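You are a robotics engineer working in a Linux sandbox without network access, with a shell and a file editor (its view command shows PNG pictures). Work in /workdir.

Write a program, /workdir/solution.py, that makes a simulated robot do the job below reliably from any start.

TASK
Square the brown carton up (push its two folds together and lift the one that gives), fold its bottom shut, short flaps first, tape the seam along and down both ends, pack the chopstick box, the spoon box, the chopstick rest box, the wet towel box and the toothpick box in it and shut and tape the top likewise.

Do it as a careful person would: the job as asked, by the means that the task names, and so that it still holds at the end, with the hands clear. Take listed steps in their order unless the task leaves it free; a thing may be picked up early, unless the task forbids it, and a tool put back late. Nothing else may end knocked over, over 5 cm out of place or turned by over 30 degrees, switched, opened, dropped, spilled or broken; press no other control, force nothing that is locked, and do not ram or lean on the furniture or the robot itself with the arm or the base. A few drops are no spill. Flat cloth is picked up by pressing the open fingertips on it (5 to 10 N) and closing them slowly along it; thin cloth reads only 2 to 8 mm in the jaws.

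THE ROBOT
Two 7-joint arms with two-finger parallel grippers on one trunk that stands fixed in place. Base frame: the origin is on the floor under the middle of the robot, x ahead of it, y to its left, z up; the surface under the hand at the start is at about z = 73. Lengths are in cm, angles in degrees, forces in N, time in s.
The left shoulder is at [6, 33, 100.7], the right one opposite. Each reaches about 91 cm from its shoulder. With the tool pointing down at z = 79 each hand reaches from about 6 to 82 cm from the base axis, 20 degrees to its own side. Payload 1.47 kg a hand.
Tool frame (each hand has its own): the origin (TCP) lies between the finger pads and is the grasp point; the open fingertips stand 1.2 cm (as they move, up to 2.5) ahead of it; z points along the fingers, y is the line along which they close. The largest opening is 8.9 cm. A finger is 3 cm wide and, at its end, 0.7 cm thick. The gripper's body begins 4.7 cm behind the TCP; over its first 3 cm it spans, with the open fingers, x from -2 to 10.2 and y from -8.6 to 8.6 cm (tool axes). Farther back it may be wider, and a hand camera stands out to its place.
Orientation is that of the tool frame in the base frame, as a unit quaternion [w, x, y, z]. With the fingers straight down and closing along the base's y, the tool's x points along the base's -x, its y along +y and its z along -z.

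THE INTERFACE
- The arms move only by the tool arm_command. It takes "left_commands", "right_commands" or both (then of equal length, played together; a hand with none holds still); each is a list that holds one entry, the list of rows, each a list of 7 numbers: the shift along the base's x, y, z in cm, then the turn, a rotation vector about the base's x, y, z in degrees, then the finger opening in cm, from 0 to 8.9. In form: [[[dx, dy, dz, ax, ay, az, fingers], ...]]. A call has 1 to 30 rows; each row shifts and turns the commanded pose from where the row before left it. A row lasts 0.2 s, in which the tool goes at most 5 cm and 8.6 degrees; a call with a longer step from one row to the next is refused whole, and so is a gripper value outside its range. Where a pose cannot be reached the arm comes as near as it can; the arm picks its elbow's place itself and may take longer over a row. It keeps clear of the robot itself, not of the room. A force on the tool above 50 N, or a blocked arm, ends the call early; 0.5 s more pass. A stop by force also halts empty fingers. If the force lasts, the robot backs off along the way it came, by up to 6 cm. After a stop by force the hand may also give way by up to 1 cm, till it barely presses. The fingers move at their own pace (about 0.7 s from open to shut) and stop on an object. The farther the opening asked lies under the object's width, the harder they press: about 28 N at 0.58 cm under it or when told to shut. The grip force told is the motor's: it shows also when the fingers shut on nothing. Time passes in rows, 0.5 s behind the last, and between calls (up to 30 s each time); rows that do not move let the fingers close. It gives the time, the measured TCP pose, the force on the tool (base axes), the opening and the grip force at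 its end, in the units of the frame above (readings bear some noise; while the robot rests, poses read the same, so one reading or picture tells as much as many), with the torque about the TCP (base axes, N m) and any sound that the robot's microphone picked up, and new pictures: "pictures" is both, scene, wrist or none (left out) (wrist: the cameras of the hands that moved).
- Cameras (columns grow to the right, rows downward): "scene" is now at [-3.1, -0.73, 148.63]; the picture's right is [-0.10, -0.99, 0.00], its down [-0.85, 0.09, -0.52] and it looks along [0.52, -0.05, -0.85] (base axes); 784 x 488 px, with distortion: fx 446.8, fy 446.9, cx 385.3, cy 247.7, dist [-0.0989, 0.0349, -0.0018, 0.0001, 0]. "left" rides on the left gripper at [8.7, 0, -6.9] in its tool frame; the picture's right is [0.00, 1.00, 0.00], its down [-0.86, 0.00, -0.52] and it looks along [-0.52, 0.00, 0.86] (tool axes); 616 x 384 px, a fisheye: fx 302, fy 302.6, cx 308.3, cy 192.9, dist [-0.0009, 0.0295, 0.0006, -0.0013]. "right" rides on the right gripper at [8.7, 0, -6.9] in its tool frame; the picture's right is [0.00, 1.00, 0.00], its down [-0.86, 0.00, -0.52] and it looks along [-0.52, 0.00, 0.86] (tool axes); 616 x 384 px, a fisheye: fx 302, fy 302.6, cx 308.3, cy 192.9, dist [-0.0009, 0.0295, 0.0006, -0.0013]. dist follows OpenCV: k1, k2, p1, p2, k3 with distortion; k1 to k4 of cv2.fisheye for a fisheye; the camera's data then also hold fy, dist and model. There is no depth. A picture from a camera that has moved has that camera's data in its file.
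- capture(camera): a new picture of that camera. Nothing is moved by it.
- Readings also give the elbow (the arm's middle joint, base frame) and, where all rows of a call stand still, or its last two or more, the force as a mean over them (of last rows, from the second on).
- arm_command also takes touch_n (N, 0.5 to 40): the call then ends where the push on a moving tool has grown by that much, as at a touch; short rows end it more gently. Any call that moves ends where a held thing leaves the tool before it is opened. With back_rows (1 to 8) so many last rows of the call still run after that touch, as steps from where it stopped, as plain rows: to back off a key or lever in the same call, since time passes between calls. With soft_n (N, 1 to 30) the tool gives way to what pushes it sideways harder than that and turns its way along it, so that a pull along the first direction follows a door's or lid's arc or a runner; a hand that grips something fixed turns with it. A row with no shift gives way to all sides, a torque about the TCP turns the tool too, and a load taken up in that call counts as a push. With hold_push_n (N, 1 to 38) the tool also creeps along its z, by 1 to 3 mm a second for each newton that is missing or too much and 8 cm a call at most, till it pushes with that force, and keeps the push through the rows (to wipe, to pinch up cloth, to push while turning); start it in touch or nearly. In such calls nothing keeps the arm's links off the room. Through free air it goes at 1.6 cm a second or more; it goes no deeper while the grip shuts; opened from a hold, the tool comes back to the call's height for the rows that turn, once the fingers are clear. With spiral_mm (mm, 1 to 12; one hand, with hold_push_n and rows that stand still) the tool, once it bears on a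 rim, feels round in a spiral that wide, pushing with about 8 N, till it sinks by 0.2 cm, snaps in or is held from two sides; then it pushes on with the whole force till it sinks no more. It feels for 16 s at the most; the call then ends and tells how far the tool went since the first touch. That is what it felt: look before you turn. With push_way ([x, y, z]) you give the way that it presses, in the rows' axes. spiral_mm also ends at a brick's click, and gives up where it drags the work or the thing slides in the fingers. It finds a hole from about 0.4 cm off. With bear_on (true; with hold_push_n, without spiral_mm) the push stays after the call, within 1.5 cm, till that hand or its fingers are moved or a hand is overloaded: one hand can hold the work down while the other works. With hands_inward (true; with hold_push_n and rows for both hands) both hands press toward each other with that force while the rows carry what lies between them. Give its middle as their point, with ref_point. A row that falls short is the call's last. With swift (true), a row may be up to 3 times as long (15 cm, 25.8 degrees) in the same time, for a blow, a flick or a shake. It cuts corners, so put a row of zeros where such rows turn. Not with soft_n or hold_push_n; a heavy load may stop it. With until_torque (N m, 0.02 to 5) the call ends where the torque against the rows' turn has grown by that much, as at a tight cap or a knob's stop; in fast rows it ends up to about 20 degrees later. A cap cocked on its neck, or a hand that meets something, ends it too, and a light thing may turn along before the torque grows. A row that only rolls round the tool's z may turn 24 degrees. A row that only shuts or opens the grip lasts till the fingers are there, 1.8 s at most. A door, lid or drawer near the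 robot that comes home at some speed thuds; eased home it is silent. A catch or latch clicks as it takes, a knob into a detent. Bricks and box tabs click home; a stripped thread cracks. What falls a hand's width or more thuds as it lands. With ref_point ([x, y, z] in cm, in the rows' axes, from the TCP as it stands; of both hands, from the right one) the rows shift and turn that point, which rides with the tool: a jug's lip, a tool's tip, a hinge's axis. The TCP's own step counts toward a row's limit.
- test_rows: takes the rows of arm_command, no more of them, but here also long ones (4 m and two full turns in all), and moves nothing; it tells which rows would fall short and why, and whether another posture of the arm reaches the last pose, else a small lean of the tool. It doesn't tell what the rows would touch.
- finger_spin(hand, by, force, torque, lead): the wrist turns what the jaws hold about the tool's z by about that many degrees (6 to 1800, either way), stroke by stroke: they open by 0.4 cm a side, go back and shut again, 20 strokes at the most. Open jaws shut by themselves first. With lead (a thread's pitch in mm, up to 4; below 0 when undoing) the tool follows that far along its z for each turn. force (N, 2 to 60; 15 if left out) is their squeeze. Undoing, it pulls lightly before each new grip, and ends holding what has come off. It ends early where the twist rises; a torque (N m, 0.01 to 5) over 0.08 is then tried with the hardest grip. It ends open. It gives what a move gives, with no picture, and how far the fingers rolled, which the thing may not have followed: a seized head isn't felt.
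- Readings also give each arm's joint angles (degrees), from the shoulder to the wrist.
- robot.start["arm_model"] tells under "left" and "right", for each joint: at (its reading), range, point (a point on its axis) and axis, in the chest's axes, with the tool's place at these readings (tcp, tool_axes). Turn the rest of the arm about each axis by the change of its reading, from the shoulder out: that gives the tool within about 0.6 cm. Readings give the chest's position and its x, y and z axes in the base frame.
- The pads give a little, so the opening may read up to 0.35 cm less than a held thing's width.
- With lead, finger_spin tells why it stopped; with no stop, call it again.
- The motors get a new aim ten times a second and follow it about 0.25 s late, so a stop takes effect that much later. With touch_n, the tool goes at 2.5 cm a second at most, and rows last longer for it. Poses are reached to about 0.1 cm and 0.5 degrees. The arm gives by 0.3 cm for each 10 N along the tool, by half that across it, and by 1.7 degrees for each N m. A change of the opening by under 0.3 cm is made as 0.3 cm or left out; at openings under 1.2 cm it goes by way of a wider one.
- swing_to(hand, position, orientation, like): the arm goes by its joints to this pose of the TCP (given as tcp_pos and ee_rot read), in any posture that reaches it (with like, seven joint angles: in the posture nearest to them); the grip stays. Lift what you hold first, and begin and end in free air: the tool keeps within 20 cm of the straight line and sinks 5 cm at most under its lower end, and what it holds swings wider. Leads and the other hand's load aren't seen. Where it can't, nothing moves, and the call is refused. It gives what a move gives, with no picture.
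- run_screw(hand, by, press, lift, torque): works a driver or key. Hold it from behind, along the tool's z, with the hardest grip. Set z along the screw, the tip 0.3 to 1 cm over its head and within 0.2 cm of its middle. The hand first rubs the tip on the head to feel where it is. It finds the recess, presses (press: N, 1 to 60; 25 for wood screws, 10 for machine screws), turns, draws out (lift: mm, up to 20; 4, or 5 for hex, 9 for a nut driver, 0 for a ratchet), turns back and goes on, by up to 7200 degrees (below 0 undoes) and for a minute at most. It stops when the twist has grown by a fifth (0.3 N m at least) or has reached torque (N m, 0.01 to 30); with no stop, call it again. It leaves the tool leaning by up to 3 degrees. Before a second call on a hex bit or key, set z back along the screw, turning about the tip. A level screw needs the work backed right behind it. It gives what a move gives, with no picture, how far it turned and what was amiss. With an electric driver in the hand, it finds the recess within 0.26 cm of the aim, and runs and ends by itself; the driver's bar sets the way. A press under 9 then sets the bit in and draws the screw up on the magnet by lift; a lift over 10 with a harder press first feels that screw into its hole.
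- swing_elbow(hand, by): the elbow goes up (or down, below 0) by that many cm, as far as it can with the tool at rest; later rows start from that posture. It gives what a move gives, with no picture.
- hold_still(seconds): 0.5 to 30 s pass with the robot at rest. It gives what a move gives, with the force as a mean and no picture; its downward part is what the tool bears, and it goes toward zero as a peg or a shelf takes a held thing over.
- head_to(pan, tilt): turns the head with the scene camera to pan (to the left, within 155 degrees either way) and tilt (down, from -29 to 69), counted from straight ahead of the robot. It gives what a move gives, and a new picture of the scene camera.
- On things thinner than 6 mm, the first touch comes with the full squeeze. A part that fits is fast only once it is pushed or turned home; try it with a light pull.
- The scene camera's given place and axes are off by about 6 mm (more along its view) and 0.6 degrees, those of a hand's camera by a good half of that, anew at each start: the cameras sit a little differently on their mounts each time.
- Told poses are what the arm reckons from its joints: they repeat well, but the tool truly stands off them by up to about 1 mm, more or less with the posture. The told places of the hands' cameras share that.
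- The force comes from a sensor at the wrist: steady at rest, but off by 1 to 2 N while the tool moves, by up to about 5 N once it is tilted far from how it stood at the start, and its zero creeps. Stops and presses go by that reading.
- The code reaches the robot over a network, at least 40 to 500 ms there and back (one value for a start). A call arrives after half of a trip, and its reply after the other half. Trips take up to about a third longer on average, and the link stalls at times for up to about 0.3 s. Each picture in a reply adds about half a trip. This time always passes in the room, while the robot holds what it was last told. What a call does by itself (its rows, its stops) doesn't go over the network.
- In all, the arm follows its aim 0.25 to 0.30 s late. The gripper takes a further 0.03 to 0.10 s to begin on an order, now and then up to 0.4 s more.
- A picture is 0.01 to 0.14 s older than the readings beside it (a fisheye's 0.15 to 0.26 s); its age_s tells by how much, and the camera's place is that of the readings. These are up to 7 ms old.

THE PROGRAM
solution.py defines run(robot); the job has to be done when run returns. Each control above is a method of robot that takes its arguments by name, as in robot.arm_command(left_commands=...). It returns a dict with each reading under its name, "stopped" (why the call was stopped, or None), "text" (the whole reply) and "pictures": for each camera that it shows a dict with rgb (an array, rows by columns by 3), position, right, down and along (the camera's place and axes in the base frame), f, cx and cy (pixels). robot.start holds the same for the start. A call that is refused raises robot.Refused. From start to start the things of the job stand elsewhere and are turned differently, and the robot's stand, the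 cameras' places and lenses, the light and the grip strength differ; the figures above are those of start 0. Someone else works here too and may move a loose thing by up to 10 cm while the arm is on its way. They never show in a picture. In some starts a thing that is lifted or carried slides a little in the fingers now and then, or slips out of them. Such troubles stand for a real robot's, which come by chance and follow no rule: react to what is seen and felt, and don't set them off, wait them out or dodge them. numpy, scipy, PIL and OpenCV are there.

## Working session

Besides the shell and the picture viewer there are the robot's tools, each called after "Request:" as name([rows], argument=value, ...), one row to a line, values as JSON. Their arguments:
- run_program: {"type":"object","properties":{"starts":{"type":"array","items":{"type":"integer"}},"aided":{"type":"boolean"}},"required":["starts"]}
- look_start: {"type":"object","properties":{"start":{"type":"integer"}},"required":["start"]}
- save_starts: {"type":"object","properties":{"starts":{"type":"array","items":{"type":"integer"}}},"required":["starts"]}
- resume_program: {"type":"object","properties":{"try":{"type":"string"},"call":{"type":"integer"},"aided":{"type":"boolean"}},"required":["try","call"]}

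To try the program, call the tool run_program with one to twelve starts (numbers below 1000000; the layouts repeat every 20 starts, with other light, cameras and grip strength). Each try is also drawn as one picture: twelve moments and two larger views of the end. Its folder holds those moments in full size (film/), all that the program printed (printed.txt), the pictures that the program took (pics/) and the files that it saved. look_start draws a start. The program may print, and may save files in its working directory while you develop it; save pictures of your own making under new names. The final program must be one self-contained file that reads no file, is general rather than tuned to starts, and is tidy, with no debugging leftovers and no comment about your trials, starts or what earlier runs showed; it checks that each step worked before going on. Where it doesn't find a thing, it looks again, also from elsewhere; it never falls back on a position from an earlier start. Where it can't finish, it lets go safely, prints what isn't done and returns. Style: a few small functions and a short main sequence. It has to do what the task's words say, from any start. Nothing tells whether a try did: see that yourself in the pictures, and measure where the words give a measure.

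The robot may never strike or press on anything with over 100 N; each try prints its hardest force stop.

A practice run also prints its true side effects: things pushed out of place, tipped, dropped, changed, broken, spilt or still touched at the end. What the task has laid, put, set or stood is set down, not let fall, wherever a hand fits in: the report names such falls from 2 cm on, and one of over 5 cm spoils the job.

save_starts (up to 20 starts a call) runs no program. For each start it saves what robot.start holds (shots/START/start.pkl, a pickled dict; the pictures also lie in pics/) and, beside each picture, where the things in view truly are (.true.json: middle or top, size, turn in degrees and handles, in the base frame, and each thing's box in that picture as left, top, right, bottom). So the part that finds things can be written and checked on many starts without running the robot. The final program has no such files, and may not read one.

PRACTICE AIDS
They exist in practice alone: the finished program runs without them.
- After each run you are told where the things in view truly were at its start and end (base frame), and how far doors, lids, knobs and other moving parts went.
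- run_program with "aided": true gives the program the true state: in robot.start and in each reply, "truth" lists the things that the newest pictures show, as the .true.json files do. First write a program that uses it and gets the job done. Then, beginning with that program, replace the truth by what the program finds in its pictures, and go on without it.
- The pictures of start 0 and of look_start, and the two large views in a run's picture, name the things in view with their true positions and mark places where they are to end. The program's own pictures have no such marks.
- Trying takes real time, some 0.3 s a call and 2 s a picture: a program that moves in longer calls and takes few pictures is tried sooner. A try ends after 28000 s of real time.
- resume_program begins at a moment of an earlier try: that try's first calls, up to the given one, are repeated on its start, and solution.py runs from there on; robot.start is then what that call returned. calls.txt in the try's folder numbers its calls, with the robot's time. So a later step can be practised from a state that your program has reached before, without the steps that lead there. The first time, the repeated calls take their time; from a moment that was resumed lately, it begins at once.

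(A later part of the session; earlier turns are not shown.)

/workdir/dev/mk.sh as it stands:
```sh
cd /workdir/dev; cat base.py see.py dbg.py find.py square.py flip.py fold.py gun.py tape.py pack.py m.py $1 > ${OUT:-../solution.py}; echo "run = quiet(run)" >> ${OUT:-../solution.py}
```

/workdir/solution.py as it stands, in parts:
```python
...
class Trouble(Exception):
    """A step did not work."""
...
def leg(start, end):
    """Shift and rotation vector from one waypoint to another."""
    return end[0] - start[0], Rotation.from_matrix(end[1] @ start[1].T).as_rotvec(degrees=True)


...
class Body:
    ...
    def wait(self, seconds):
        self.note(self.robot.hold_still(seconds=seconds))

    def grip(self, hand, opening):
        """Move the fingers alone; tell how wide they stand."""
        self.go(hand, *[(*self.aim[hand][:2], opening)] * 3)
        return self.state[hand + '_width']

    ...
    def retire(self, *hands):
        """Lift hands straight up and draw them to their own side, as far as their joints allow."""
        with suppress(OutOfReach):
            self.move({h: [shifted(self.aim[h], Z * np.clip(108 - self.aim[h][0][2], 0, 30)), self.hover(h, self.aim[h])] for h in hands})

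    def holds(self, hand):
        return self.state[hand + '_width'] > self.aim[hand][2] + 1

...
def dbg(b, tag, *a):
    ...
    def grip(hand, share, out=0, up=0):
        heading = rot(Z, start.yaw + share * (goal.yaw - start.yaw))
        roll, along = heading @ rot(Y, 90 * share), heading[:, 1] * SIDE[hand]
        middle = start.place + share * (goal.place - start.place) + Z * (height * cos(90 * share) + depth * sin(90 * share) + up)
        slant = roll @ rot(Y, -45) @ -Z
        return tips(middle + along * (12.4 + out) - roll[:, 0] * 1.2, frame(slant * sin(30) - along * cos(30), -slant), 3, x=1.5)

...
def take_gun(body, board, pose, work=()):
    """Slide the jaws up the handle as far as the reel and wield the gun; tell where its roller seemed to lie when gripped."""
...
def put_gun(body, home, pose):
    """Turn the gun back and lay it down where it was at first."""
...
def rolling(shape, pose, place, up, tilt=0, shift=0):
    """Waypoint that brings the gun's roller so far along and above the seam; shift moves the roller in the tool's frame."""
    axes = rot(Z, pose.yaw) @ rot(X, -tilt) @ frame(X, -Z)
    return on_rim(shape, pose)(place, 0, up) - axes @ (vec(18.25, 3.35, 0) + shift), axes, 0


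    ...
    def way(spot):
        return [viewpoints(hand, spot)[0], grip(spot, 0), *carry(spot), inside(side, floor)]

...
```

```bash
cd /workdir/dev; cat tape.py pack.py m.py; cat dry.py; cat lg.sh
```

```text
def pin(body, pose):
    """Press both long flaps shut with the left hand; return the carton's pose as it is then."""
    def fork(up):
        return tips(on_rim(pose)(7, 0, up + .6), leaning('left', pose, 25, Y), np.interp(up, [.5, 3], [8, 8.9]))

    body.prepare('left', [fork(14), fork(0)])
    body.go('left', fork(14), fork(7))
    body.go('left', fork(3), fork(.5), step=1)
    gone = body.press('left', -Z, 22)
    dbg(body, 'angles')
    pinned = measure(body, pose)
    require(gone > .5 and np.linalg.norm(pinned.place - pose.place) < 2, 'the long flaps do not lie flat')
    return pinned


def rolling(pose, place, up, tilt=0, shift=0):
    """Waypoint that brings the gun's roller so far along and above the seam; shift moves the roller in the tool's frame."""
    axes = rot(Z, pose.yaw) @ rot(X, -tilt) @ frame(X, -Z)
    return on_rim(pose)(place, 0, up) - axes @ (vec(18.25, 3.35, 0) + shift), axes, 0


def tape(body, pose, shift):
    """Roll one strip up the right end, along the seam and down the left end, the left hand holding the carton."""
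    rim, along = on_rim(pose), rot(Z, pose.yaw)[:, 1]

    def roller(place, up, tilt=0):
        return rolling(pose, place, up, tilt, shift)

    def roll(*way):
        blocked = body.go('right', *way, holding=True, step=.8, turn=4, touch_n=14)
        dbg(body, 'roll', body.pose('right')[0] + body.pose('right')[1] @ (vec(18.25, 3.35, 0) + shift) - rim(0, 0, 0), body.heard)
        require(not blocked and 'rip' in body.heard, 'the tape does not take')
        body.heard = ''

    def finger(place, out, up, lean=0):
        return tips(rim(place, out, up), rot(Z, pose.yaw) @ frame(X * sin(lean) - Z * cos(lean), X), 0)

    over, back = [finger(42, 5, 25, 30), finger(22, 8, 29, 40), finger(0, 4, 24, 20), finger(-3, 0, 3)], []
    try:
        body.go('right', roller(-14.8, -6, -25), step=2, holding=True)
        dbg(body, 'gun')
        rest, body.heard = body.force('right'), ''
        wall = -14.8 + body.press('right', along, 6.5, 7, 4, rest)
        roll(roller(wall, 0, -25))
        body.go('right', roller(-13.1, 1.3, -15), roller(-12.2, 2.1, 5), roller(-11.2, 2, 15), step=1, turn=4, holding=True)
        level = 2
        for place, tilt in ((-7, 15), (-2, 15), (4, 30), (10, 50)):
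            level -= body.press('right', -Z, 7.5, 25 - tilt / 4, 2.5, rest)
            if place == 4:
                body.go('left', shifted(body.aim['left'], Z * 3), shifted(body.aim['left'], Z * 12 + along * 12), over[0])
            roll(roller(place, level, tilt))
        back = over[::-1]
        body.go('left', *over[1:], finger(-3, 0, 1.2))
        body.press('left', -Z, 18, most=2.5)
        level -= body.press('right', -Z, 7, 12, 1.2, rest)
        corner = [roller(place, level + up, 60) for place, up in ((13.6, .3), (14.5, -.9), (14.4, -2))]
        body.go('right', roller(12.4, level, 55), *corner, step=.7, turn=4, holding=True)
        wall = 14.4 - body.press('right', -along, 6, 10, 3.2, rest)
        dbg(body, 'corner', body.heard)
        roll(roller(wall, -6, 60))
        dbg(body, 'gun')
    finally:
        with suppress(OutOfReach):
            body.nudge('right', along * np.sign((body.aim['right'][0] - pose.place) @ along) * 2 + Z, step=1)
        body.go('left', *back)
        body.retire('left')
        with suppress(OutOfReach):
            body.nudge('right', Z * 10)
        body.go('right', roller(-5, 6, 10), roller(-20, 4))


def taped(body, pose):
    """Look at the carton from either end: does tape show all along the seam and down both end walls?"""
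    rim, views, ratios = on_rim(pose), {}, []
    for hand, side in SIDE.items():
        axes = rot(Z, pose.yaw) @ rot(X, -30 * side) @ frame(X * sin(23) - Z * cos(23), X)
        views[hand] = [(rim(27 * side, 0, 21) - axes @ vec(8.7, 0, -6.9), axes, 8.9)]
        body.prepare(hand, views[hand])
    body.move(views)
    for hand, side in SIDE.items():
        lane = [(place, .3) for place in range(1, 12, 2)] + [(12.1, -1), (12.1, -3)]
        spots = np.array([[rim(place * side, across, up) for across in (-5.5, -1, 1, 5.5)] for place, up in lane])
        picture = body.look(hand)
        red, _, blue = cv2.split(cv2.remap(blur(picture['rgb'], 2), pixels(picture, spots), None, cv2.INTER_LINEAR) + 1)
        ratios.append((blue / red)[:, 1:3].mean(1) / (blue / red)[:, ::3].mean(1))
        dbg(body, 'inspect', pose, ratios[-1])
    body.retire(*HANDS)
    return np.max(ratios) < .85


def lay_strip(body, pose, gun, home, passes):
    """Take the gun, tape the pinned carton and put the gun back; each new strip is aimed a little differently."""
    work = [rolling(pose, *stage) for stage in ((-17.5, -6, -25), (0, 1, 20), (13, -6, 60), (-20, 4))]
    seat = take_gun(body, gun, pose, work)
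    try:
        body.go('right', work[0], step=2, holding=True)
        slide = (roller_in_hand(body) - seat) * [1, 0, 1]
        dbg(body, 'slide', slide)
        require(np.linalg.norm(slide) < 2.3, 'the tape gun has slid in the jaws')
        passes.append(False)
        tape(body, pose, slide + Z * (-.2, .3, .9)[len(passes) % 3])
        passes[-1] = True
    finally:
        if body.holds('right'):
            put_gun(body, home, pose)


def seal(body, guess, board, home, passes):
    """Tape the seam until the strip is seen to be whole; passes notes which strips were heard to be laid from end to end."""
    while True:
        gun, pose = tidy_gun(body, board, home, guess), measure(body, guess)
        if passes and (taped(body, pose) or sum(passes) > 1):
            return
        lay_strip(body, pin(body, pose), gun, home, passes)


def make_room(body, hand, top):
    """Press on a box's top and slide it to either side, which pushes its neighbours away."""
    across = unit(top[1][:, 1] * [1, 1, 0])
    body.go(hand, *[shifted(top, Z * 2.5)] * 4)
    if body.go(hand, shifted(top, -Z * 1.5), step=.3, touch_n=3):
        body.press(hand, -Z, 7)
        body.go(hand, *[shifted(body.aim[hand], across * shift) for shift in (2.5, -2.5, 0)], step=.6)
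        dbg(body, 'room')


def stow(body, spot, slot, pose):
    """Set a box down lengthwise in the open carton, then push it to a long wall if its slot says so."""
    box, hand = spot.thing, 'left' if spot.place[1] > pose.place[1] else 'right'
    (along, side, floor), (length, width, height) = slot, size(box)
    hold, aside, turn = .7 if length > 20 else height - 1.8, min(0, 5 - abs(along)), 90 if along <= 0 else -90

    def grip(spot, up, opening=0):
        outward = (spot.place - SHOULDER[hand]) * [1, 1, 0]
        lean = np.interp(np.linalg.norm(outward), [17, 25, 68, 84], [-14, 0, 0, 38])
        axes = rot(np.cross(outward, Z), lean) @ frame(-Z, rot(Z, spot.yaw)[:, 0])
        inward = unit(outward) * lean * max(0, up - 6) / 20
        return tips(spot.place - inward + Z * (hold + up), axes, width, x=aside)[:2] + (opening,)

    def inside(across, up, opening=0, shift=0, pitch=0):
        axes = rot(Z, pose.yaw) @ rot(Z, turn) @ frame(-Z, X) @ rot(Y, pitch)
        return tips(pose.place + rot(Z, pose.yaw) @ vec(across, along + shift, up + hold), axes, width, x=aside)[:2] + (opening,)

    def pusher(across, up):
        axes = rot(Z, pose.yaw) @ frame(X * across - Z * 15, Y * turn)
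        return tips(pose.place + rot(Z, pose.yaw) @ vec(across, along, floor + up), axes, 0, x=aside)

    def carry(spot):
        halfway = (grip(spot, 23)[0] + entry[0][0]) / 2, rot(Z, (spot.yaw + pose.yaw + turn) / 2) @ frame(-Z, X), 0
        return [grip(spot, 6), grip(spot, 23), halfway, entry[0]]

    def way(spot):
        return [viewpoints(hand, spot)[0], grip(spot, 0), *carry(spot), inside(side, floor)]

    def cost(spot):
        camera = np.abs(spot.place + rot(Z, spot.yaw)[:, 0] * 10 - pose.place)
        return body.plan(hand, way(spot))[0] + 50 * (camera[0] < 13 and camera[1] < 16)

    steps = [(26, 1.2, 25), (20, 1.2, 25), (12, -.6, 25)] if length > 20 else [(22, -along / 2, 0), (9, -along / 2, 0)]
    entry = [inside(side, up, 0, shift, pitch) for up, shift, pitch in (*steps, (8, 0, 0))]
    spot = min(spot, spot._replace(yaw=spot.yaw % 360 - 180), key=cost)
    body.prepare(hand, way(spot))
    spot = approach(body, hand, spot, lambda spot: [grip(spot, up, width + 1.8) for up in (16, 6)])
    if body.go(hand, grip(spot, 0, width + 1.8), step=.6, touch_n=4):
        body.go(hand, grip(spot, 5, width + 1.8))
        make_room(body, hand, tips(spot.place + Z * height, body.aim[hand][1], 1.5))
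        raise Trouble(f'something was in the way of the {box.name}')
    try:
        require(height - .6 < body.grip(hand, 0) < width + .6, f'the {box.name} is not in the jaws')
        dbg(body, 'grip')
        body.go(hand, grip(spot, 4), step=1, holding=True)
        body.go(hand, *carry(spot), step=3, holding=True)
        dbg(body, 'box', box.name, hand)
        body.go(hand, *entry[1:], inside(side, -.5), step=.5, turn=3, touch_n=4, holding=True)
        level = body.aim[hand][0][2] - inside(side, 0)[0][2]
        dbg(body, 'set down', level - floor)
        if level + height > 9.8:
            body.go(hand, *[w for w in entry[::-1] if w[0][2] > body.aim[hand][0][2]], *carry(spot)[::-1], step=3, holding=True)
            body.go(hand, grip(spot, -1), step=.5, touch_n=4)
            raise Trouble(f'the {box.name} does not go in')
    finally:
        body.grip(hand, width + .7)
    body.nudge(hand, Z * 3.4, step=1)
    if abs(side) == 1 and level < floor + 1.5:
        behind, wall = side * (-.6 - width / 2), side * (7.7 - width)
        body.go(hand, *[pusher(behind, height + 1.5)] * 3, pusher(behind, 1.4), pusher(wall, 1.4), pusher(0, 4), step=.7)
        dbg(body, 'pushed')
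    body.go(hand, inside(0, 23, body.aim[hand][2], -along / 2))
    dbg(body, 'box', box.name, hand)
    body.retire(hand)


def pack(body, box, slot, guess, board, areas):
    """Bring a box into the carton, unless it has slipped in; areas notes how much of its colour showed there each time."""
    pose = measure(body, guess)
    areas.append(showing(body.seen['right'], box.colour, pose._replace(thing=carton(16, 5, 23))).sum())
    dbg(body, 'area', box.name, areas)
    if areas[-1] < areas[0] + 10:
        stow(body, find(body, board._replace(thing=box), .5, HANDS, span=(24, 58), turns=range(-90, 90, 6)), slot, pose)


# Each box's place in the carton: along it, across it (1 and -1 are pushed to a wall) and above the board.
SLOTS = [(0, 1, .8), (4.2, -1, .8), (-5.2, 0, .8), (-4.6, 0, 3.8), (6.5, .4, .8)]
TRIES = 8


def attempt(body, step, *args):
    """Run a step, each of which begins by looking, until it has worked."""
    for failures in range(TRIES):
        body.failures = failures
        try:
            return step(body, *args)
        except Trouble as trouble:
            print(f'{step.__name__}: {trouble}')
            dbg(body, 'angles')
            with suppress(Trouble):
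                body.let_go()
    raise Trouble(f'{step.__name__} failed {TRIES} times')


def look_round(body):
    """Find the board and the gun's own place."""
    body.retire(*HANDS)
    board = find(body, Pose(vec(50, 0, BOARD), 0, MAT), span=(25, 25))
    home = find_gun(body, board)[1]
    with suppress(Trouble):
        home = calibrate(body, home)
    body.retire('right')
    return board, home


def steps(board, home):
    """The steps of the job, each with its name and arguments."""
    def at(shape):
        place = np.clip(vec(53, 0, BOARD), board.place - [7, 6, 0], board.place + [7.5, 5, 0])
        return Pose(place, 1.1 * place[1], shape)

    return [('squaring the carton', square, board),
            ('standing it bottom up', flip, Pose(board.place + Y * 4, 0, TUBE), at(STANDING)),
            ('folding the bottom', fold, at(STANDING), HALF_SHUT),
            ('taping the bottom', seal, at(HALF_SHUT), board, home, []),
            ('laying it on its side', flip, at(HALF_SHUT), at(LYING)),
            ('standing it upright', flip, at(LYING), at(HALF_SHUT)),
            *[(f'packing the {box.name}', pack, box, slot, at(HALF_SHUT), board, []) for box, slot in zip(BOXES, SLOTS)],
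            ('folding the top', fold, at(HALF_SHUT), SHUT),
            ('taping the top and putting the gun back', seal, at(SHUT), board, home, [])]


def run(robot):
    body, todo = Body(robot), [('the whole job',)]
    try:
        todo = steps(*attempt(body, look_round))
        while todo:
            attempt(body, *todo[0][1:])
            todo.pop(0)
        dbg(body, 'angles')
        print('The carton is packed and taped.')
    except Trouble as trouble:
        print(f'Stopped, as {trouble}. Not done:', ', '.join(step[0] for step in todo))
import sys,pickle,os,time; sys.path.insert(0,'/workdir/dev')
from truth import truth_of
os.system('OUT=/tmp/sol_%d.py sh /workdir/dev/mk.sh'%os.getpid())
exec(open('/tmp/sol_%d.py'%os.getpid()).read())
VERB=os.environ.get('V')
class Fake:
    class Refused(Exception): pass
    def __init__(s,n):
        s.start=pickle.load(open(f'/workdir/shots/{n}/start.pkl','rb')); s.arms={h:Arm(s.start,h) for h in HANDS}
        s.q={h:np.array([s.start[h+'_joint angles']],float) for h in HANDS}; s.cmd={h:[x[0] for x in s.arms[h].forward(s.q[h])[:2]] for h in HANDS}; s.w={h:8.9 for h in HANDS}
    def reply(s):
        r={'stopped':None,'heard':'rip','t':0}
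        for h in HANDS:
            p,R=s.cmd[h]; r[h+'_tcp_pos']=p; r[h+'_ee_rot']=np.roll(Rotation.from_matrix(R).as_quat(),1); r[h+'_joint angles']=s.q[h][0]; r[h+'_width']=max(s.w[h],2.2); r[h+'_contact_force']=vec(0,15*SIDE[h],0)
        return r
    def arm_command(s,**k):
        for h in HANDS:
            worst=None
            for row in k.get(h+'_commands',[[]])[0]:
                p,R=s.cmd[h]; s.cmd[h]=[p+row[:3],Rotation.from_rotvec(row[3:6],degrees=True).as_matrix()@R]; s.w[h]=row[6]
                q0=s.q[h]; q,ok=s.arms[h].inverse(s.cmd[h],q0,4)
                if not ok[0]: q,ok=s.arms[h].inverse(s.cmd[h],q,12)
                s.q[h]=q; t,T,P,_=s.arms[h].forward(q); e=np.linalg.norm(t[0]-s.cmd[h][0]); d=np.abs(q-q0).max(); a=s.arms[h]
                margin=np.minimum(q[0]-a.range[:,0],a.range[:,1]-q[0]).min()
                bad=(not ok[0])*100+e+(d>30)*d+(margin<4)*1+(P[0,3,2]<95)*1
                if VERB and VERB in STEP[0]: print('     ',h[0],s.cmd[h][0],q[0].round(),round(d))
                if bad>.9 and (worst is None or bad>worst[0]): worst=(bad,s.cmd[h][0],q[0].round(),round(e,1),round(d),round(margin),P[0,3,2].round())
            if worst:
                f=sys._getframe(); names=[]
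                while f and f.f_code.co_name!='attempt': names.append(f'{f.f_code.co_name}:{f.f_lineno}'); f=f.f_back
                print('  !',STEP[0],h,[n for n in names[1:] if not n.startswith(('move','go:'))][:2],*worst[1:])
        return s.reply()
    def swing_to(s,hand,like,**k):
        s.q[hand]=np.array([like]); s.cmd[hand]=[x[0] for x in s.arms[hand].forward(s.q[hand])[:2]]; return s.reply()
    def hold_still(s,seconds): return s.reply()
STEP=['start']; WORLD={}
def dbg(b,tag,*a):
    if tag=='swing' and a[1]>30: print('  cost',STEP[0],*a)
def AID(b,p,t=0): return p
def require(c,t):
    if not c and 'reach' in t: raise OutOfReach(t)
def spot_gun(pictures,middle): return .9,'on its back',WORLD['tape gun']
def match(pic,around,*a,**k):
    th=around.thing
    if th.name=='carton': return around._replace(thing=th),.9
    p=WORLD[th.name]
    if 'box' in th.name: p=p._replace(yaw=around.yaw+(p.yaw-around.yaw+90)%180-90)
    return p,.9
def fit(pic,pose): return pose,.9
def roller_in_hand(b): return np.zeros(3)
Body.holds=lambda s,h: h=='right' and sys._getframe(1).f_code.co_name=='lay_strip'
def moved(*a): return False
_taped=taped
def taped(*a):
    with np.errstate(all='ignore'): _taped(*a)
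    return True
def showing(*a): return np.zeros(1)
def look(self,c):
    self.seen[c]=self.robot.start['pictures'][c]; return self.seen[c]
Body.look=look
def press(self,hand,way,force,stiffness=25,most=2,rest=0): self.nudge(hand,way*most/4); return most/4
Body.press=press
_att=attempt
def attempt(body,step,*args):
    STEP[0]=step.__name__+' '+(label(args[0]) if args and isinstance(args[0],Thing) else label(args[0].thing) if args else '')
    if os.environ.get('ONLY') and step.__name__ not in os.environ['ONLY'].split(',')+['look_round']: return
    try: return step(body,*args)
    except Trouble as t: print('  TROUBLE',STEP[0],t); body.retire(*HANDS)
def setup(n):
    r=Fake(n); b=Body(r); b.state['truth']=[dict(t,name=k) for k,t in truth_of(n).items()]
    WORLD['board']=true_pose(b,MAT); WORLD['tape gun']=true_pose(b,GUN) or Pose(WORLD['board'].place+vec(-4.3,-31.2,0),0,GUN)
    for x in BOXES: WORLD[x.name]=true_pose(b,x)
    return r
if __name__=='__main__':
  for n in map(int,sys.argv[1:]):
    t=time.time(); print('layout',n); r=setup(n); run(r); print('   %.0f s'%(time.time()-t))
# lg.sh run pattern-to-drop
for f in /workdir/runs/$1*/printed.txt; do echo "== $f"; grep -v -E "^ *$|${2:-zzzz}" $f | cut -c1-${3:-170}; done
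```

```bash
cd /workdir/dev; cat > x_drop.py <<'EOF'


_steps, _lay = steps, lay_strip
DROPS = []
def steps(board, home):
    return _steps(board, home)[:4]
def lay_strip(body, pose, gun, home, passes):
    rng = np.random.default_rng(int(body.robot.start['pictures']['scene']['rgb'].sum()) + len(DROPS))
    if len(DROPS) >= 3:
        return _lay(body, pose, gun, home, passes)
    work = [rolling(pose, *stage) for stage in ((-17.5, -6, -25), (0, 1, 20), (13, -6, 60), (-20, 4))]
    where = rng.choice(7, p=[.15, .2, .25, .15, .1, .05, .1])
    DROPS.append(where)
    real = body.go
    def drop():
        print('      DROP', where)
        body.go = real
        dbg(body, 'gun')
        body.grip('right', 7); body.wait(1); body.grip('right', 0)
        dbg(body, 'gun')
        raise Trouble('experiment: dropped')
    if where == 0:
        def go(hand, *way, **k):
            if len(way) > 25:
                real(hand, *way[:int(rng.integers(8, 28))], **k); drop()
            return real(hand, *way, **k)
        body.go = go
    take_gun(body, gun, pose, work)
    try:
        if where == 2:
            a, b, s = body.aim['right'], work[0], rng.uniform(.2, .8); d, r = leg(a, b)
            body.go('right', (a[0] + d * s, Rotation.from_rotvec(r * s, degrees=True).as_matrix() @ a[1], 0), step=2)
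        if where >= 3:
            body.go('right', work[0], step=2)
        if where >= 4:
            body.go('right', rolling(pose, -17.5, 4, -15), rolling(pose, -20, 4), rolling(pose, -9, 5, 10), step=2)
        if where == 5:
            body.retire('left'); body.go('right', rolling(pose, 5, 5, 30), rolling(pose, 17, 3, 60), rolling(pose, 17, -4, 60), step=2)
        if where == 6:
            body.retire('left'); body.go('right', rolling(pose, rng.uniform(0, 10), 4, 30), step=2)
        drop()
    finally:
        if body.holds('right'):
            put_gun(body, home, pose)
EOF
sh mk.sh x_drop.py; python3 -c "import ast;ast.parse(open('/workdir/solution.py').read())"; ls /workdir/runs | tail -3
```

```text
036_start38
036_start39
036_start7
```

Request:
run_program(starts=[0,1,4,8,13,19], aided=true)

```text
start 0: the program ran to its end; ended at 490 s after 245 calls; force stops 0; side effects: none; picture: runs/037_start0/film.png
truly, at the start (base frame, cm): brown carton middle [43.6, 10.6, 74.0], turned -90.0 degrees; chopstick box middle [47.3, -44.5, 75.3], turned 166.0 degrees; brown carton inside top [39.1, 10.6, 82.6], turned -90.0 degrees; spoon box middle [32.3, 33.6, 75.6], turned -88.0 degrees; chopstick rest box middle [40.3, 33.1, 75.3], turned -93.0 degrees; wet towel box middle [48.4, 36.8, 75.6], turned 74.0 degrees; toothpick box middle [59.9, 30.8, 75.4], turned -14.0 degrees; brown carton back bottom flap middle [34.2, -6.4, 75.0], turned to 0.0 degrees (shut 90.0, open 0.0); brown carton back wall middle [43.5, -6.4, 75.0], turned to 178.0 degrees (shut 90.0, open 0.0); teal prep board middle [44.1, 1.1, 73.4], turned -90.0 degrees; brown carton back top flap middle [52.9, -6.4, 75.0], turned to 0.0 degrees (shut 90.0,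 open 0.0); brown carton left wall middle [43.6, 14.1, 74.7], turned to 2.0 degrees (shut 90.0, open 0.0); brown carton left bottom flap middle [34.6, 14.1, 74.7], turned to 0.0 degrees (shut 90.0, open 0.0); brown carton front bottom flap middle [34.2, 10.6, 74.0], turned to 0.0 degrees (shut 90.0, open 0.0); brown carton left top flap middle [52.6, 14.1, 74.7], turned to 0.0 degrees (shut 90.0, open 0.0); red tape gun middle [43.9, -28.4, 76.7], turned 0.0 degrees
truly, at the end (base frame, cm): brown carton middle [42.3, -0.2, 87.4], turned -91.0 degrees; chopstick box middle [47.3, -44.5, 75.3], turned 166.0 degrees; brown carton inside top [51.0, -0.2, 91.9], turned -91.0 degrees; spoon box middle [32.3, 33.6, 75.6], turned -88.0 degrees; chopstick rest box middle [40.3, 33.1, 75.3], turned -93.0 degrees; wet towel box middle [48.4, 36.8, 75.6], turned 74.0 degrees; toothpick box middle [59.9, 30.8, 75.4], turned -14.0 degrees; brown carton right bottom flap middle [50.9, -8.1, 92.3], turned to 87.5 degrees (shut 90.0, open 0.0); brown carton front bottom flap middle [45.7, -0.2, 95.2], turned to 52.2 degrees (shut 90.0, open 0.0); brown carton left bottom flap middle [51.1, 7.6, 92.3], turned to 87.5 degrees (shut 90.0, open 0.0); brown carton right wall middle [50.9, -12.4, 87.4], turned to 89.9 degrees (shut 90.0, open 0.0); brown carton left wall middle [51.1, 11.9, 87.4], turned to 89.9 degrees (shut 90.0, open 0.0); brown carton back bottom flap middle [56.3, -0.3, 95.2], turned to 52.2 degrees (shut 90.0, open 0.0)
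truly, parts that move: brown carton back bottom flap turns from 90 (shut) to 0 (open) degrees: 0 at the start, 0 to 90.3 on the way, 52.2 at the end; brown carton back wall turns from 90 (shut) to 0 (open) degrees: 178 at the start, 45 to 178 on the way, 90.1 at the end; brown carton back top flap turns from 90 (shut) to 0 (open) degrees: 0 at the start, 0 to 5.8 on the way, 2.1 at the end; brown carton left wall turns from 90 (shut) to 0 (open) degrees: 2 at the start, 2 to 135 on the way, 89.9 at the end; brown carton left bottom flap turns from 90 (shut) to 0 (open) degrees: 0 at the start, 0 to 97 on the way, 87.5 at the end; brown carton front bottom flap turns from 90 (shut) to 0 (open) degrees: 0 at the start, -1.5 to 90.3 on the way, 52.2 at the end; brown carton left top flap turns from 90 (shut) to 0 (open) degrees: 0 at the start, 0 to 0 on the way, 0 at the end; brown carton right wall turns from 90 (shut) to 0 (open) degrees: 2 at the start, 2 to 93.6 on the way, 89.9 at the end

start 1: the program ran to its end; ended at 547 s after 252 calls; force stops 1, the hardest at 50 N; side effects: none; picture: runs/037_start1/film.png
truly, at the start (base frame, cm): brown carton middle [65.5, 10.5, 74.0], turned -90.0 degrees; chopstick box middle [70.1, -44.4, 75.3], turned 146.0 degrees; brown carton inside top [61.0, 10.6, 82.6], turned -90.0 degrees; spoon box middle [54.4, 33.6, 75.6], turned -88.0 degrees; chopstick rest box middle [62.4, 33.0, 75.3], turned -93.0 degrees; wet towel box middle [70.4, 33.5, 75.6], turned -89.0 degrees; toothpick box middle [78.6, 37.1, 75.4], turned -168.0 degrees; brown carton back bottom flap middle [56.0, -6.4, 75.0], turned to 0.0 degrees (shut 90.0, open 0.0); brown carton right bottom flap middle [56.3, -9.9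, 74.3], turned to -0.0 degrees (shut 90.0, open 0.0); brown carton back wall middle [65.3, -6.5, 75.0], turned to 178.0 degrees (shut 90.0, open 0.0); red tape gun middle [65.5, -28.5, 76.7], turned 0.0 degrees; teal prep board middle [65.9, 1.0, 73.4], turned -90.0 degrees; brown carton front bottom flap middle [56.1, 10.6, 74.0], turned to 0.0 degrees (shut 90.0, open 0.0); brown carton back top flap middle [74.7, -6.6, 75.0], turned to 0.0 degrees (shut 90.0, open 0.0); brown carton left bottom flap middle [56.5, 14.1, 74.7], turned to 0.0 degrees (shut 90.0, open 0.0); brown carton left wall middle [65.5, 14.0, 74.7], turned to 2.0 degrees (shut 90.0, open 0.0)
truly, at the end (base frame, cm): brown carton middle [52.6, 0.2, 87.4], turned -91.0 degrees; chopstick box middle [70.1, -44.4, 75.3], turned 146.0 degrees; brown carton inside top [61.3, 0.1, 91.9], turned -91.0 degrees; spoon box middle [54.4, 33.6, 75.6], turned -88.0 degrees; chopstick rest box middle [62.4, 33.0, 75.3], turned -93.0 degrees; wet towel box middle [70.4, 33.5, 75.6], turned -89.0 degrees; toothpick box middle [78.6, 37.1, 75.4], turned -168.0 degrees; brown carton left bottom flap middle [61.4, 7.9, 92.1], turned to 89.8 degrees (shut 90.0, open 0.0); brown carton front bottom flap middle [56.9, 0.1, 92.5], turned to 90.0 degrees (shut 90.0, open 0.0); brown carton right bottom flap middle [61.1, -7.8, 92.1], turned to 89.8 degrees (shut 90.0, open 0.0)
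truly, parts that move: brown carton back bottom flap turns from 90 (shut) to 0 (open) degrees: 0 at the start, -2.4 to 90.3 on the way, 90 at the end; brown carton right bottom flap turns from 90 (shut) to 0 (open) degrees: -0 at the start, -0 to 97.9 on the way, 89.8 at the end; brown carton back wall turns from 90 (shut) to 0 (open) degrees: 178 at the start, 45 to 178 on the way, 90.1 at the end; brown carton front bottom flap turns from 90 (shut) to 0 (open) degrees: 0 at the start, -3.2 to 90.3 on the way, 90 at the end; brown carton back top flap turns from 90 (shut) to 0 (open) degrees: 0 at the start, -0.6 to 6.9 on the way, -0.4 at the end; brown carton left bottom flap turns from 90 (shut) to 0 (open) degrees: 0 at the start, 0 to 96.5 on the way, 89.8 at the end; brown carton left wall turns from 90 (shut) to 0 (open) degrees: 2 at the start, 2 to 135 on the way, 89.9 at the end; brown carton right wall turns from 90 (shut) to 0 (open) degrees: 2 at the start, 2 to 135 on the way, 89.9 at the end

start 4: the program ran to its end; ended at 673 s after 359 calls; force stops 0; side effects: none; picture: runs/037_start4/film.png
truly, at the start (base frame, cm): brown carton middle [43.2, 5.5, 74.0], turned -90.0 degrees; chopstick box middle [45.6, -46.4, 75.3], turned 6.0 degrees; brown carton inside top [38.8, 5.5, 82.6], turned -90.0 degrees; spoon box middle [31.1, 26.9, 75.6], turned 97.0 degrees; chopstick rest box middle [45.0, 27.1, 75.3], turned 90.0 degrees; wet towel box middle [48.6, 38.3, 75.6], turned 9.0 degrees; toothpick box middle [62.2, 33.0, 75.3], turned 132.0 degrees; brown carton back wall middle [43.2, -11.5, 75.0], turned to 178.0 degrees (shut 90.0, open 0.0); brown carton back top flap middle [52.6, -11.6, 75.0], turned to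 0.0 degrees (shut 90.0, open 0.0); teal prep board middle [43.7, -4.0, 73.4], turned -90.0 degrees; brown carton back bottom flap middle [33.8, -11.5, 75.0], turned to 0.0 degrees (shut 90.0, open 0.0); brown carton front top flap middle [52.6, 5.4, 74.0], turned to 0.0 degrees (shut 90.0, open 0.0); brown carton left wall middle [43.2, 9.0, 74.7], turned to 2.0 degrees (shut 90.0, open 0.0); brown carton left top flap middle [52.2, 8.9, 74.7], turned to 0.0 degrees (shut 90.0, open 0.0); brown carton front bottom flap middle [33.8, 5.5, 74.0], turned to 0.0 degrees (shut 90.0, open 0.0); brown carton left bottom flap middle [34.2, 9.0, 74.7], turned to 0.0 degrees (shut 90.0, open 0.0)
truly, at the end (base frame, cm): brown carton middle [46.6, 4.0, 87.6], turned -82.0 degrees; chopstick box middle [45.6, -46.3, 75.3], turned 6.0 degrees; brown carton inside top [55.4, 5.1, 91.7], turned -82.0 degrees; spoon box middle [31.1, 26.9, 75.6], turned 97.0 degrees; chopstick rest box middle [45.0, 27.2, 75.3], turned 90.0 degrees; wet towel box middle [48.6, 38.4, 75.6], turned 9.0 degrees; toothpick box middle [62.2, 33.0, 75.3], turned 132.0 degrees; brown carton front bottom flap middle [50.3, 4.4, 95.2], turned to 51.7 degrees (shut 90.0, open 0.0); brown carton left bottom flap middle [54.3, 12.9, 92.2], turned to 87.4 degrees (shut 90.0, open 0.0); brown carton left wall middle [53.5, 17.2, 87.4], turned to 89.9 degrees (shut 90.0, open 0.0); brown carton back bottom flap middle [60.8, 5.8, 94.7], turned to 51.7 degrees (shut 90.0, open 0.0); brown carton right bottom flap middle [56.5, -2.7, 92.0], turned to 87.4 degrees (shut 90.0, open 0.0)
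truly, parts that move: brown carton back wall turns from 90 (shut) to 0 (open) degrees: 178 at the start, 45 to 178 on the way, 90.1 at the end; brown carton back top flap turns from 90 (shut) to 0 (open) degrees: 0 at the start, -0.1 to 5 on the way, -0.1 at the end; brown carton back bottom flap turns from 90 (shut) to 0 (open) degrees: 0 at the start, 0 to 90.3 on the way, 51.7 at the end; brown carton front top flap turns from 90 (shut) to 0 (open) degrees: 0 at the start, -2.4 to 3.6 on the way, 0.1 at the end; brown carton left wall turns from 90 (shut) to 0 (open) degrees: 2 at the start, 2 to 135 on the way, 89.9 at the end; brown carton left top flap turns from 90 (shut) to 0 (open) degrees: 0 at the start, -0.9 to 0.7 on the way, -0.5 at the end; brown carton front bottom flap turns from 90 (shut) to 0 (open) degrees: 0 at the start, -1.4 to 90.3 on the way, 51.7 at the end; brown carton left bottom flap turns from 90 (shut) to 0 (open) degrees: 0 at the start, 0 to 96.3 on the way, 87.4 at the end

start 8: the program ran to its end; ended at 957 s after 511 calls; force stops 1, the hardest at 67 N; side effects: none; picture: runs/037_start8/film.png
truly, at the start (base frame, cm): brown carton middle [37.9, 12.5, 74.0], turned -90.0 degrees; chopstick box middle [38.5, -39.0, 75.3], turned 0.0 degrees; brown carton inside top [33.4, 12.5, 82.6], turned -90.0 degrees; spoon box middle [26.5, 35.5, 75.6], turned -88.0 degrees; chopstick rest box middle [34.5, 35.0, 75.3], turned -93.0 degrees; wet towel box middle [42.5, 35.5, 75.6], turned -89.0 degrees; toothpick box middle [53.7, 29.0, 75.4], turned 80.0 degrees; brown carton back wall middle [37.9, -4.5, 75.0], turned to 178.0 degrees (shut 90.0, open 0.0); teal prep board middle [38.4, 3.0, 73.4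], turned -90.0 degrees; brown carton back top flap middle [47.3, -4.5, 75.0], turned to 0.0 degrees (shut 90.0, open 0.0); brown carton back bottom flap middle [28.5, -4.5, 75.0], turned to 0.0 degrees (shut 90.0, open 0.0); brown carton left wall middle [37.9, 16.0, 74.7], turned to 2.0 degrees (shut 90.0, open 0.0); brown carton front top flap middle [47.3, 12.5, 74.0], turned to 0.0 degrees (shut 90.0, open 0.0); brown carton left top flap middle [46.9, 16.0, 74.7], turned to 0.0 degrees (shut 90.0, open 0.0); brown carton front bottom flap middle [28.5, 12.5, 74.0], turned to 0.0 degrees (shut 90.0, open 0.0); brown carton left bottom flap middle [28.9, 16.0, 74.7], turned to 0.0 degrees (shut 90.0, open 0.0)
truly, at the end (base frame, cm): brown carton middle [37.7, 4.3, 87.4], turned -88.0 degrees; chopstick box middle [38.6, -41.2, 75.3], turned -10.0 degrees; brown carton inside top [46.4, 4.6, 91.9], turned -88.0 degrees; spoon box middle [26.5, 35.5, 75.6], turned -88.0 degrees; chopstick rest box middle [34.5, 35.0, 75.3], turned -93.0 degrees; wet towel box middle [42.5, 35.5, 75.6], turned -89.0 degrees; toothpick box middle [53.8, 29.4, 75.4], turned 78.0 degrees; brown carton left bottom flap middle [46.1, 12.5, 92.1], turned to 90.0 degrees (shut 90.0, open 0.0); brown carton front bottom flap middle [42.1, 4.5, 92.5], turned to 90.3 degrees (shut 90.0, open 0.0); brown carton left wall middle [46.0, 16.8, 87.4], turned to 89.8 degrees (shut 90.0, open 0.0); brown carton right bottom flap middle [46.7, -3.3, 92.1], turned to 90.0 degrees (shut 90.0, open 0.0); brown carton back bottom flap middle [50.8, 4.8, 92.5], turned to 90.3 degrees (shut 90.0, open 0.0); brown carton right wall middle [46.9, -7.6, 87.4], turned to 89.8 degrees (shut 90.0, open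 0.0); brown carton back wall middle [55.1, 4.9, 87.4], turned to 90.2 degrees (shut 90.0, open 0.0); brown carton left top flap middle [46.0, 16.8, 78.4], turned to 0.0 degrees (shut 90.0, open 0.0); red tape gun middle [38.6, -26.2, 76.7], turned 1.0 degrees
truly, parts that move: brown carton back wall turns from 90 (shut) to 0 (open) degrees: 178 at the start, 45 to 178 on the way, 90.2 at the end; brown carton back top flap turns from 90 (shut) to 0 (open) degrees: 0 at the start, -1.7 to 6.3 on the way, -1.2 at the end; brown carton back bottom flap turns from 90 (shut) to 0 (open) degrees: 0 at the start, 0 to 90.3 on the way, 90.3 at the end; brown carton left wall turns from 90 (shut) to 0 (open) degrees: 2 at the start, 2 to 135 on the way, 89.8 at the end; brown carton front top flap turns from 90 (shut) to 0 (open) degrees: 0 at the start, -0.3 to 5.6 on the way, 4.1 at the end; brown carton left top flap turns from 90 (shut) to 0 (open) degrees: 0 at the start, 0 to 0 on the way, 0 at the end; brown carton front bottom flap turns from 90 (shut) to 0 (open) degrees: 0 at the start, -1.5 to 90.3 on the way, 90.3 at the end; brown carton left bottom flap turns from 90 (shut) to 0 (open) degrees: 0 at the start, 0 to 97.8 on the way, 90 at the end

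start 13: the program ran to its end; ended at 623 s after 340 calls; force stops 1, the hardest at 50 N; side effects: none; picture: runs/037_start13/film.png
truly, at the start (base frame, cm): brown carton middle [44.8, -2.4, 74.0], turned -91.0 degrees; chopstick box middle [38.2, -56.0, 75.3], turned -15.0 degrees; brown carton inside top [40.3, -2.3, 82.6], turned -91.0 degrees; spoon box middle [33.7, 20.8, 75.6], turned -89.0 degrees; chopstick rest box middle [42.5, 16.8, 75.3], turned 97.0 degrees; wet towel box middle [49.7, 20.6, 75.6], turned -90.0 degrees; toothpick box middle [58.8, 13.8, 75.4], turned 36.0 degrees; brown carton back wall middle [44.6, -19.3, 75.0], turned to 178.0 degrees (shut 90.0, open 0.0); brown carton back bottom flap middle [35.2, -19.2, 75.0], turned to 0.0 degrees (shut 90.0, open 0.0); brown carton back top flap middle [53.9, -19.5, 75.0], turned to 0.0 degrees (shut 90.0, open 0.0); teal prep board middle [45.2, -11.9, 73.4], turned -91.0 degrees; brown carton front bottom flap middle [35.4, -2.2, 74.0], turned to 0.0 degrees (shut 90.0, open 0.0); red tape gun middle [44.6, -41.3, 76.7], turned -1.0 degrees; brown carton left wall middle [44.8, 1.2, 74.7], turned to 2.0 degrees (shut 90.0, open 0.0); brown carton left bottom flap middle [35.8, 1.3, 74.7], turned to 0.0 degrees (shut 90.0, open 0.0); brown carton front top flap middle [54.1, -2.5, 74.0], turned to 0.0 degrees (shut 90.0, open 0.0)
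truly, at the end (base frame, cm): brown carton middle [44.3, -5.0, 87.4], turned -97.0 degrees; chopstick box middle [38.2, -56.0, 75.3], turned -15.0 degrees; brown carton inside top [52.9, -6.1, 91.9], turned -97.0 degrees; spoon box middle [33.7, 20.8, 75.6], turned -89.0 degrees; chopstick rest box middle [42.8, 19.5, 75.3], turned 93.0 degrees; wet towel box middle [49.7, 20.6, 75.6], turned -90.0 degrees; toothpick box middle [58.9, 14.6, 75.4], turned 32.0 degrees; brown carton right bottom flap middle [51.9, -13.9, 92.3], turned to 87.5 degrees (shut 90.0, open 0.0); brown carton front bottom flap middle [47.6, -5.5, 95.2], turned to 52.0 degrees (shut 90.0, open 0.0); brown carton right wall middle [51.4, -18.2, 87.4], turned to 89.9 degrees (shut 90.0, open 0.0); brown carton back bottom flap middle [58.1, -6.8, 95.2], turned to 52.2 degrees (shut 90.0, open 0.0); brown carton left bottom flap middle [53.8, 1.7, 92.3], turned to 87.5 degrees (shut 90.0, open 0.0); brown carton left wall middle [54.4, 6.0, 87.4], turned to 89.9 degrees (shut 90.0, open 0.0); brown carton right top flap middle [51.4, -18.1, 78.5], turned to 1.4 degrees (shut 90.0, open 0.0)
truly, parts that move: brown carton back wall turns from 90 (shut) to 0 (open) degrees: 178 at the start, 45 to 178 on the way, 90.1 at the end; brown carton back bottom flap turns from 90 (shut) to 0 (open) degrees: 0 at the start, 0 to 90.3 on the way, 52.2 at the end; brown carton back top flap turns from 90 (shut) to 0 (open) degrees: 0 at the start, 0 to 4.7 on the way, 0.1 at the end; brown carton front bottom flap turns from 90 (shut) to 0 (open) degrees: 0 at the start, -1.4 to 90.3 on the way, 52 at the end; brown carton left wall turns from 90 (shut) to 0 (open) degrees: 2 at the start, 2 to 135 on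 the way, 89.9 at the end; brown carton left bottom flap turns from 90 (shut) to 0 (open) degrees: 0 at the start, 0 to 96.4 on the way, 87.5 at the end; brown carton front top flap turns from 90 (shut) to 0 (open) degrees: 0 at the start, -0.8 to 3.4 on the way, 1.7 at the end; brown carton right wall turns from 90 (shut) to 0 (open) degrees: 2 at the start, 2 to 93.5 on the way, 89.9 at the end

start 19: the program ran to its end; ended at 673 s after 417 calls; force stops 0; side effects: none; picture: runs/037_start19/film.png
truly, at the start (base frame, cm): brown carton middle [40.1, -3.6, 74.0], turned -90.0 degrees; chopstick box middle [50.4, -51.7, 75.3], turned -10.0 degrees; brown carton inside top [35.6, -3.6, 82.6], turned -90.0 degrees; spoon box middle [28.7, 21.8, 75.6], turned -88.0 degrees; chopstick rest box middle [36.7, 21.3, 75.3], turned -93.0 degrees; wet towel box middle [44.7, 21.8, 75.6], turned -89.0 degrees; toothpick box middle [57.4, 15.8, 75.4], turned -79.0 degrees; brown carton back wall middle [40.0, -20.6, 75.0], turned to 178.0 degrees (shut 90.0, open 0.0); brown carton back top flap middle [49.3, -20.7, 75.0], turned to 0.0 degrees (shut 90.0, open 0.0); teal prep board middle [40.4, -10.7, 73.4], turned -90.0 degrees; brown carton front top flap middle [49.4, -3.7, 74.0], turned to 0.0 degrees (shut 90.0, open 0.0); brown carton left wall middle [40.1, -0.1, 74.7], turned to 2.0 degrees (shut 90.0, open 0.0); brown carton left top flap middle [49.1, -0.2, 74.7], turned to 0.0 degrees (shut 90.0, open 0.0); brown carton back bottom flap middle [30.6, -20.6, 75.0], turned to 0.0 degrees (shut 90.0, open 0.0); brown carton front bottom flap middle [30.7, -3.6, 74.0], turned to 0.0 degrees (shut 90.0, open 0.0); brown carton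 left bottom flap middle [31.1, -0.1, 74.7], turned to 0.0 degrees (shut 90.0, open 0.0)
truly, at the end (base frame, cm): brown carton middle [35.7, -0.5, 87.4], turned -116.0 degrees; chopstick box middle [50.4, -51.7, 75.3], turned -10.0 degrees; brown carton inside top [43.5, -4.4, 91.9], turned -116.0 degrees; spoon box middle [28.7, 21.8, 75.6], turned -88.0 degrees; chopstick rest box middle [36.7, 21.3, 75.3], turned -93.0 degrees; wet towel box middle [44.7, 21.8, 75.6], turned -89.0 degrees; toothpick box middle [57.4, 15.8, 75.4], turned -79.0 degrees; brown carton right bottom flap middle [40.0, -11.4, 92.3], turned to 87.5 degrees (shut 90.0, open 0.0); brown carton right wall middle [38.1, -15.3, 87.4], turned to 89.9 degrees (shut 90.0, open 0.0); brown carton back bottom flap middle [48.2, -6.7, 95.2], turned to 52.2 degrees (shut 90.0, open 0.0); brown carton front bottom flap middle [38.8, -2.0, 95.2], turned to 52.1 degrees (shut 90.0, open 0.0); brown carton left bottom flap middle [47.0, 2.7, 92.3], turned to 87.5 degrees (shut 90.0, open 0.0); brown carton back wall middle [51.3, -8.3, 87.4], turned to 90.1 degrees (shut 90.0, open 0.0); brown carton left wall middle [48.9, 6.5, 87.4], turned to 89.9 degrees (shut 90.0, open 0.0); brown carton right top flap middle [38.1, -15.3, 78.5], turned to 0.3 degrees (shut 90.0, open 0.0)
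truly, parts that move: brown carton back wall turns from 90 (shut) to 0 (open) degrees: 178 at the start, 45 to 178 on the way, 90.1 at the end; brown carton back top flap turns from 90 (shut) to 0 (open) degrees: 0 at the start, -0.4 to 4.9 on the way, 1.9 at the end; brown carton front top flap turns from 90 (shut) to 0 (open) degrees: 0 at the start, -1.8 to 3.9 on the way, 1.3 at the end; brown carton left wall turns from 90 (shut) to 0 (open) degrees: 2 at the start, 2 to 135 on the way, 89.9 at the end; brown carton left top flap turns from 90 (shut) to 0 (open) degrees: 0 at the start, 0 to 0 on the way, 0 at the end; brown carton back bottom flap turns from 90 (shut) to 0 (open) degrees: 0 at the start, 0 to 90.3 on the way, 52.2 at the end; brown carton front bottom flap turns from 90 (shut) to 0 (open) degrees: 0 at the start, -0.9 to 90.3 on the way, 52.1 at the end; brown carton left bottom flap turns from 90 (shut) to 0 (open) degrees: 0 at the start, 0 to 97.4 on the way, 87.5 at the end
```

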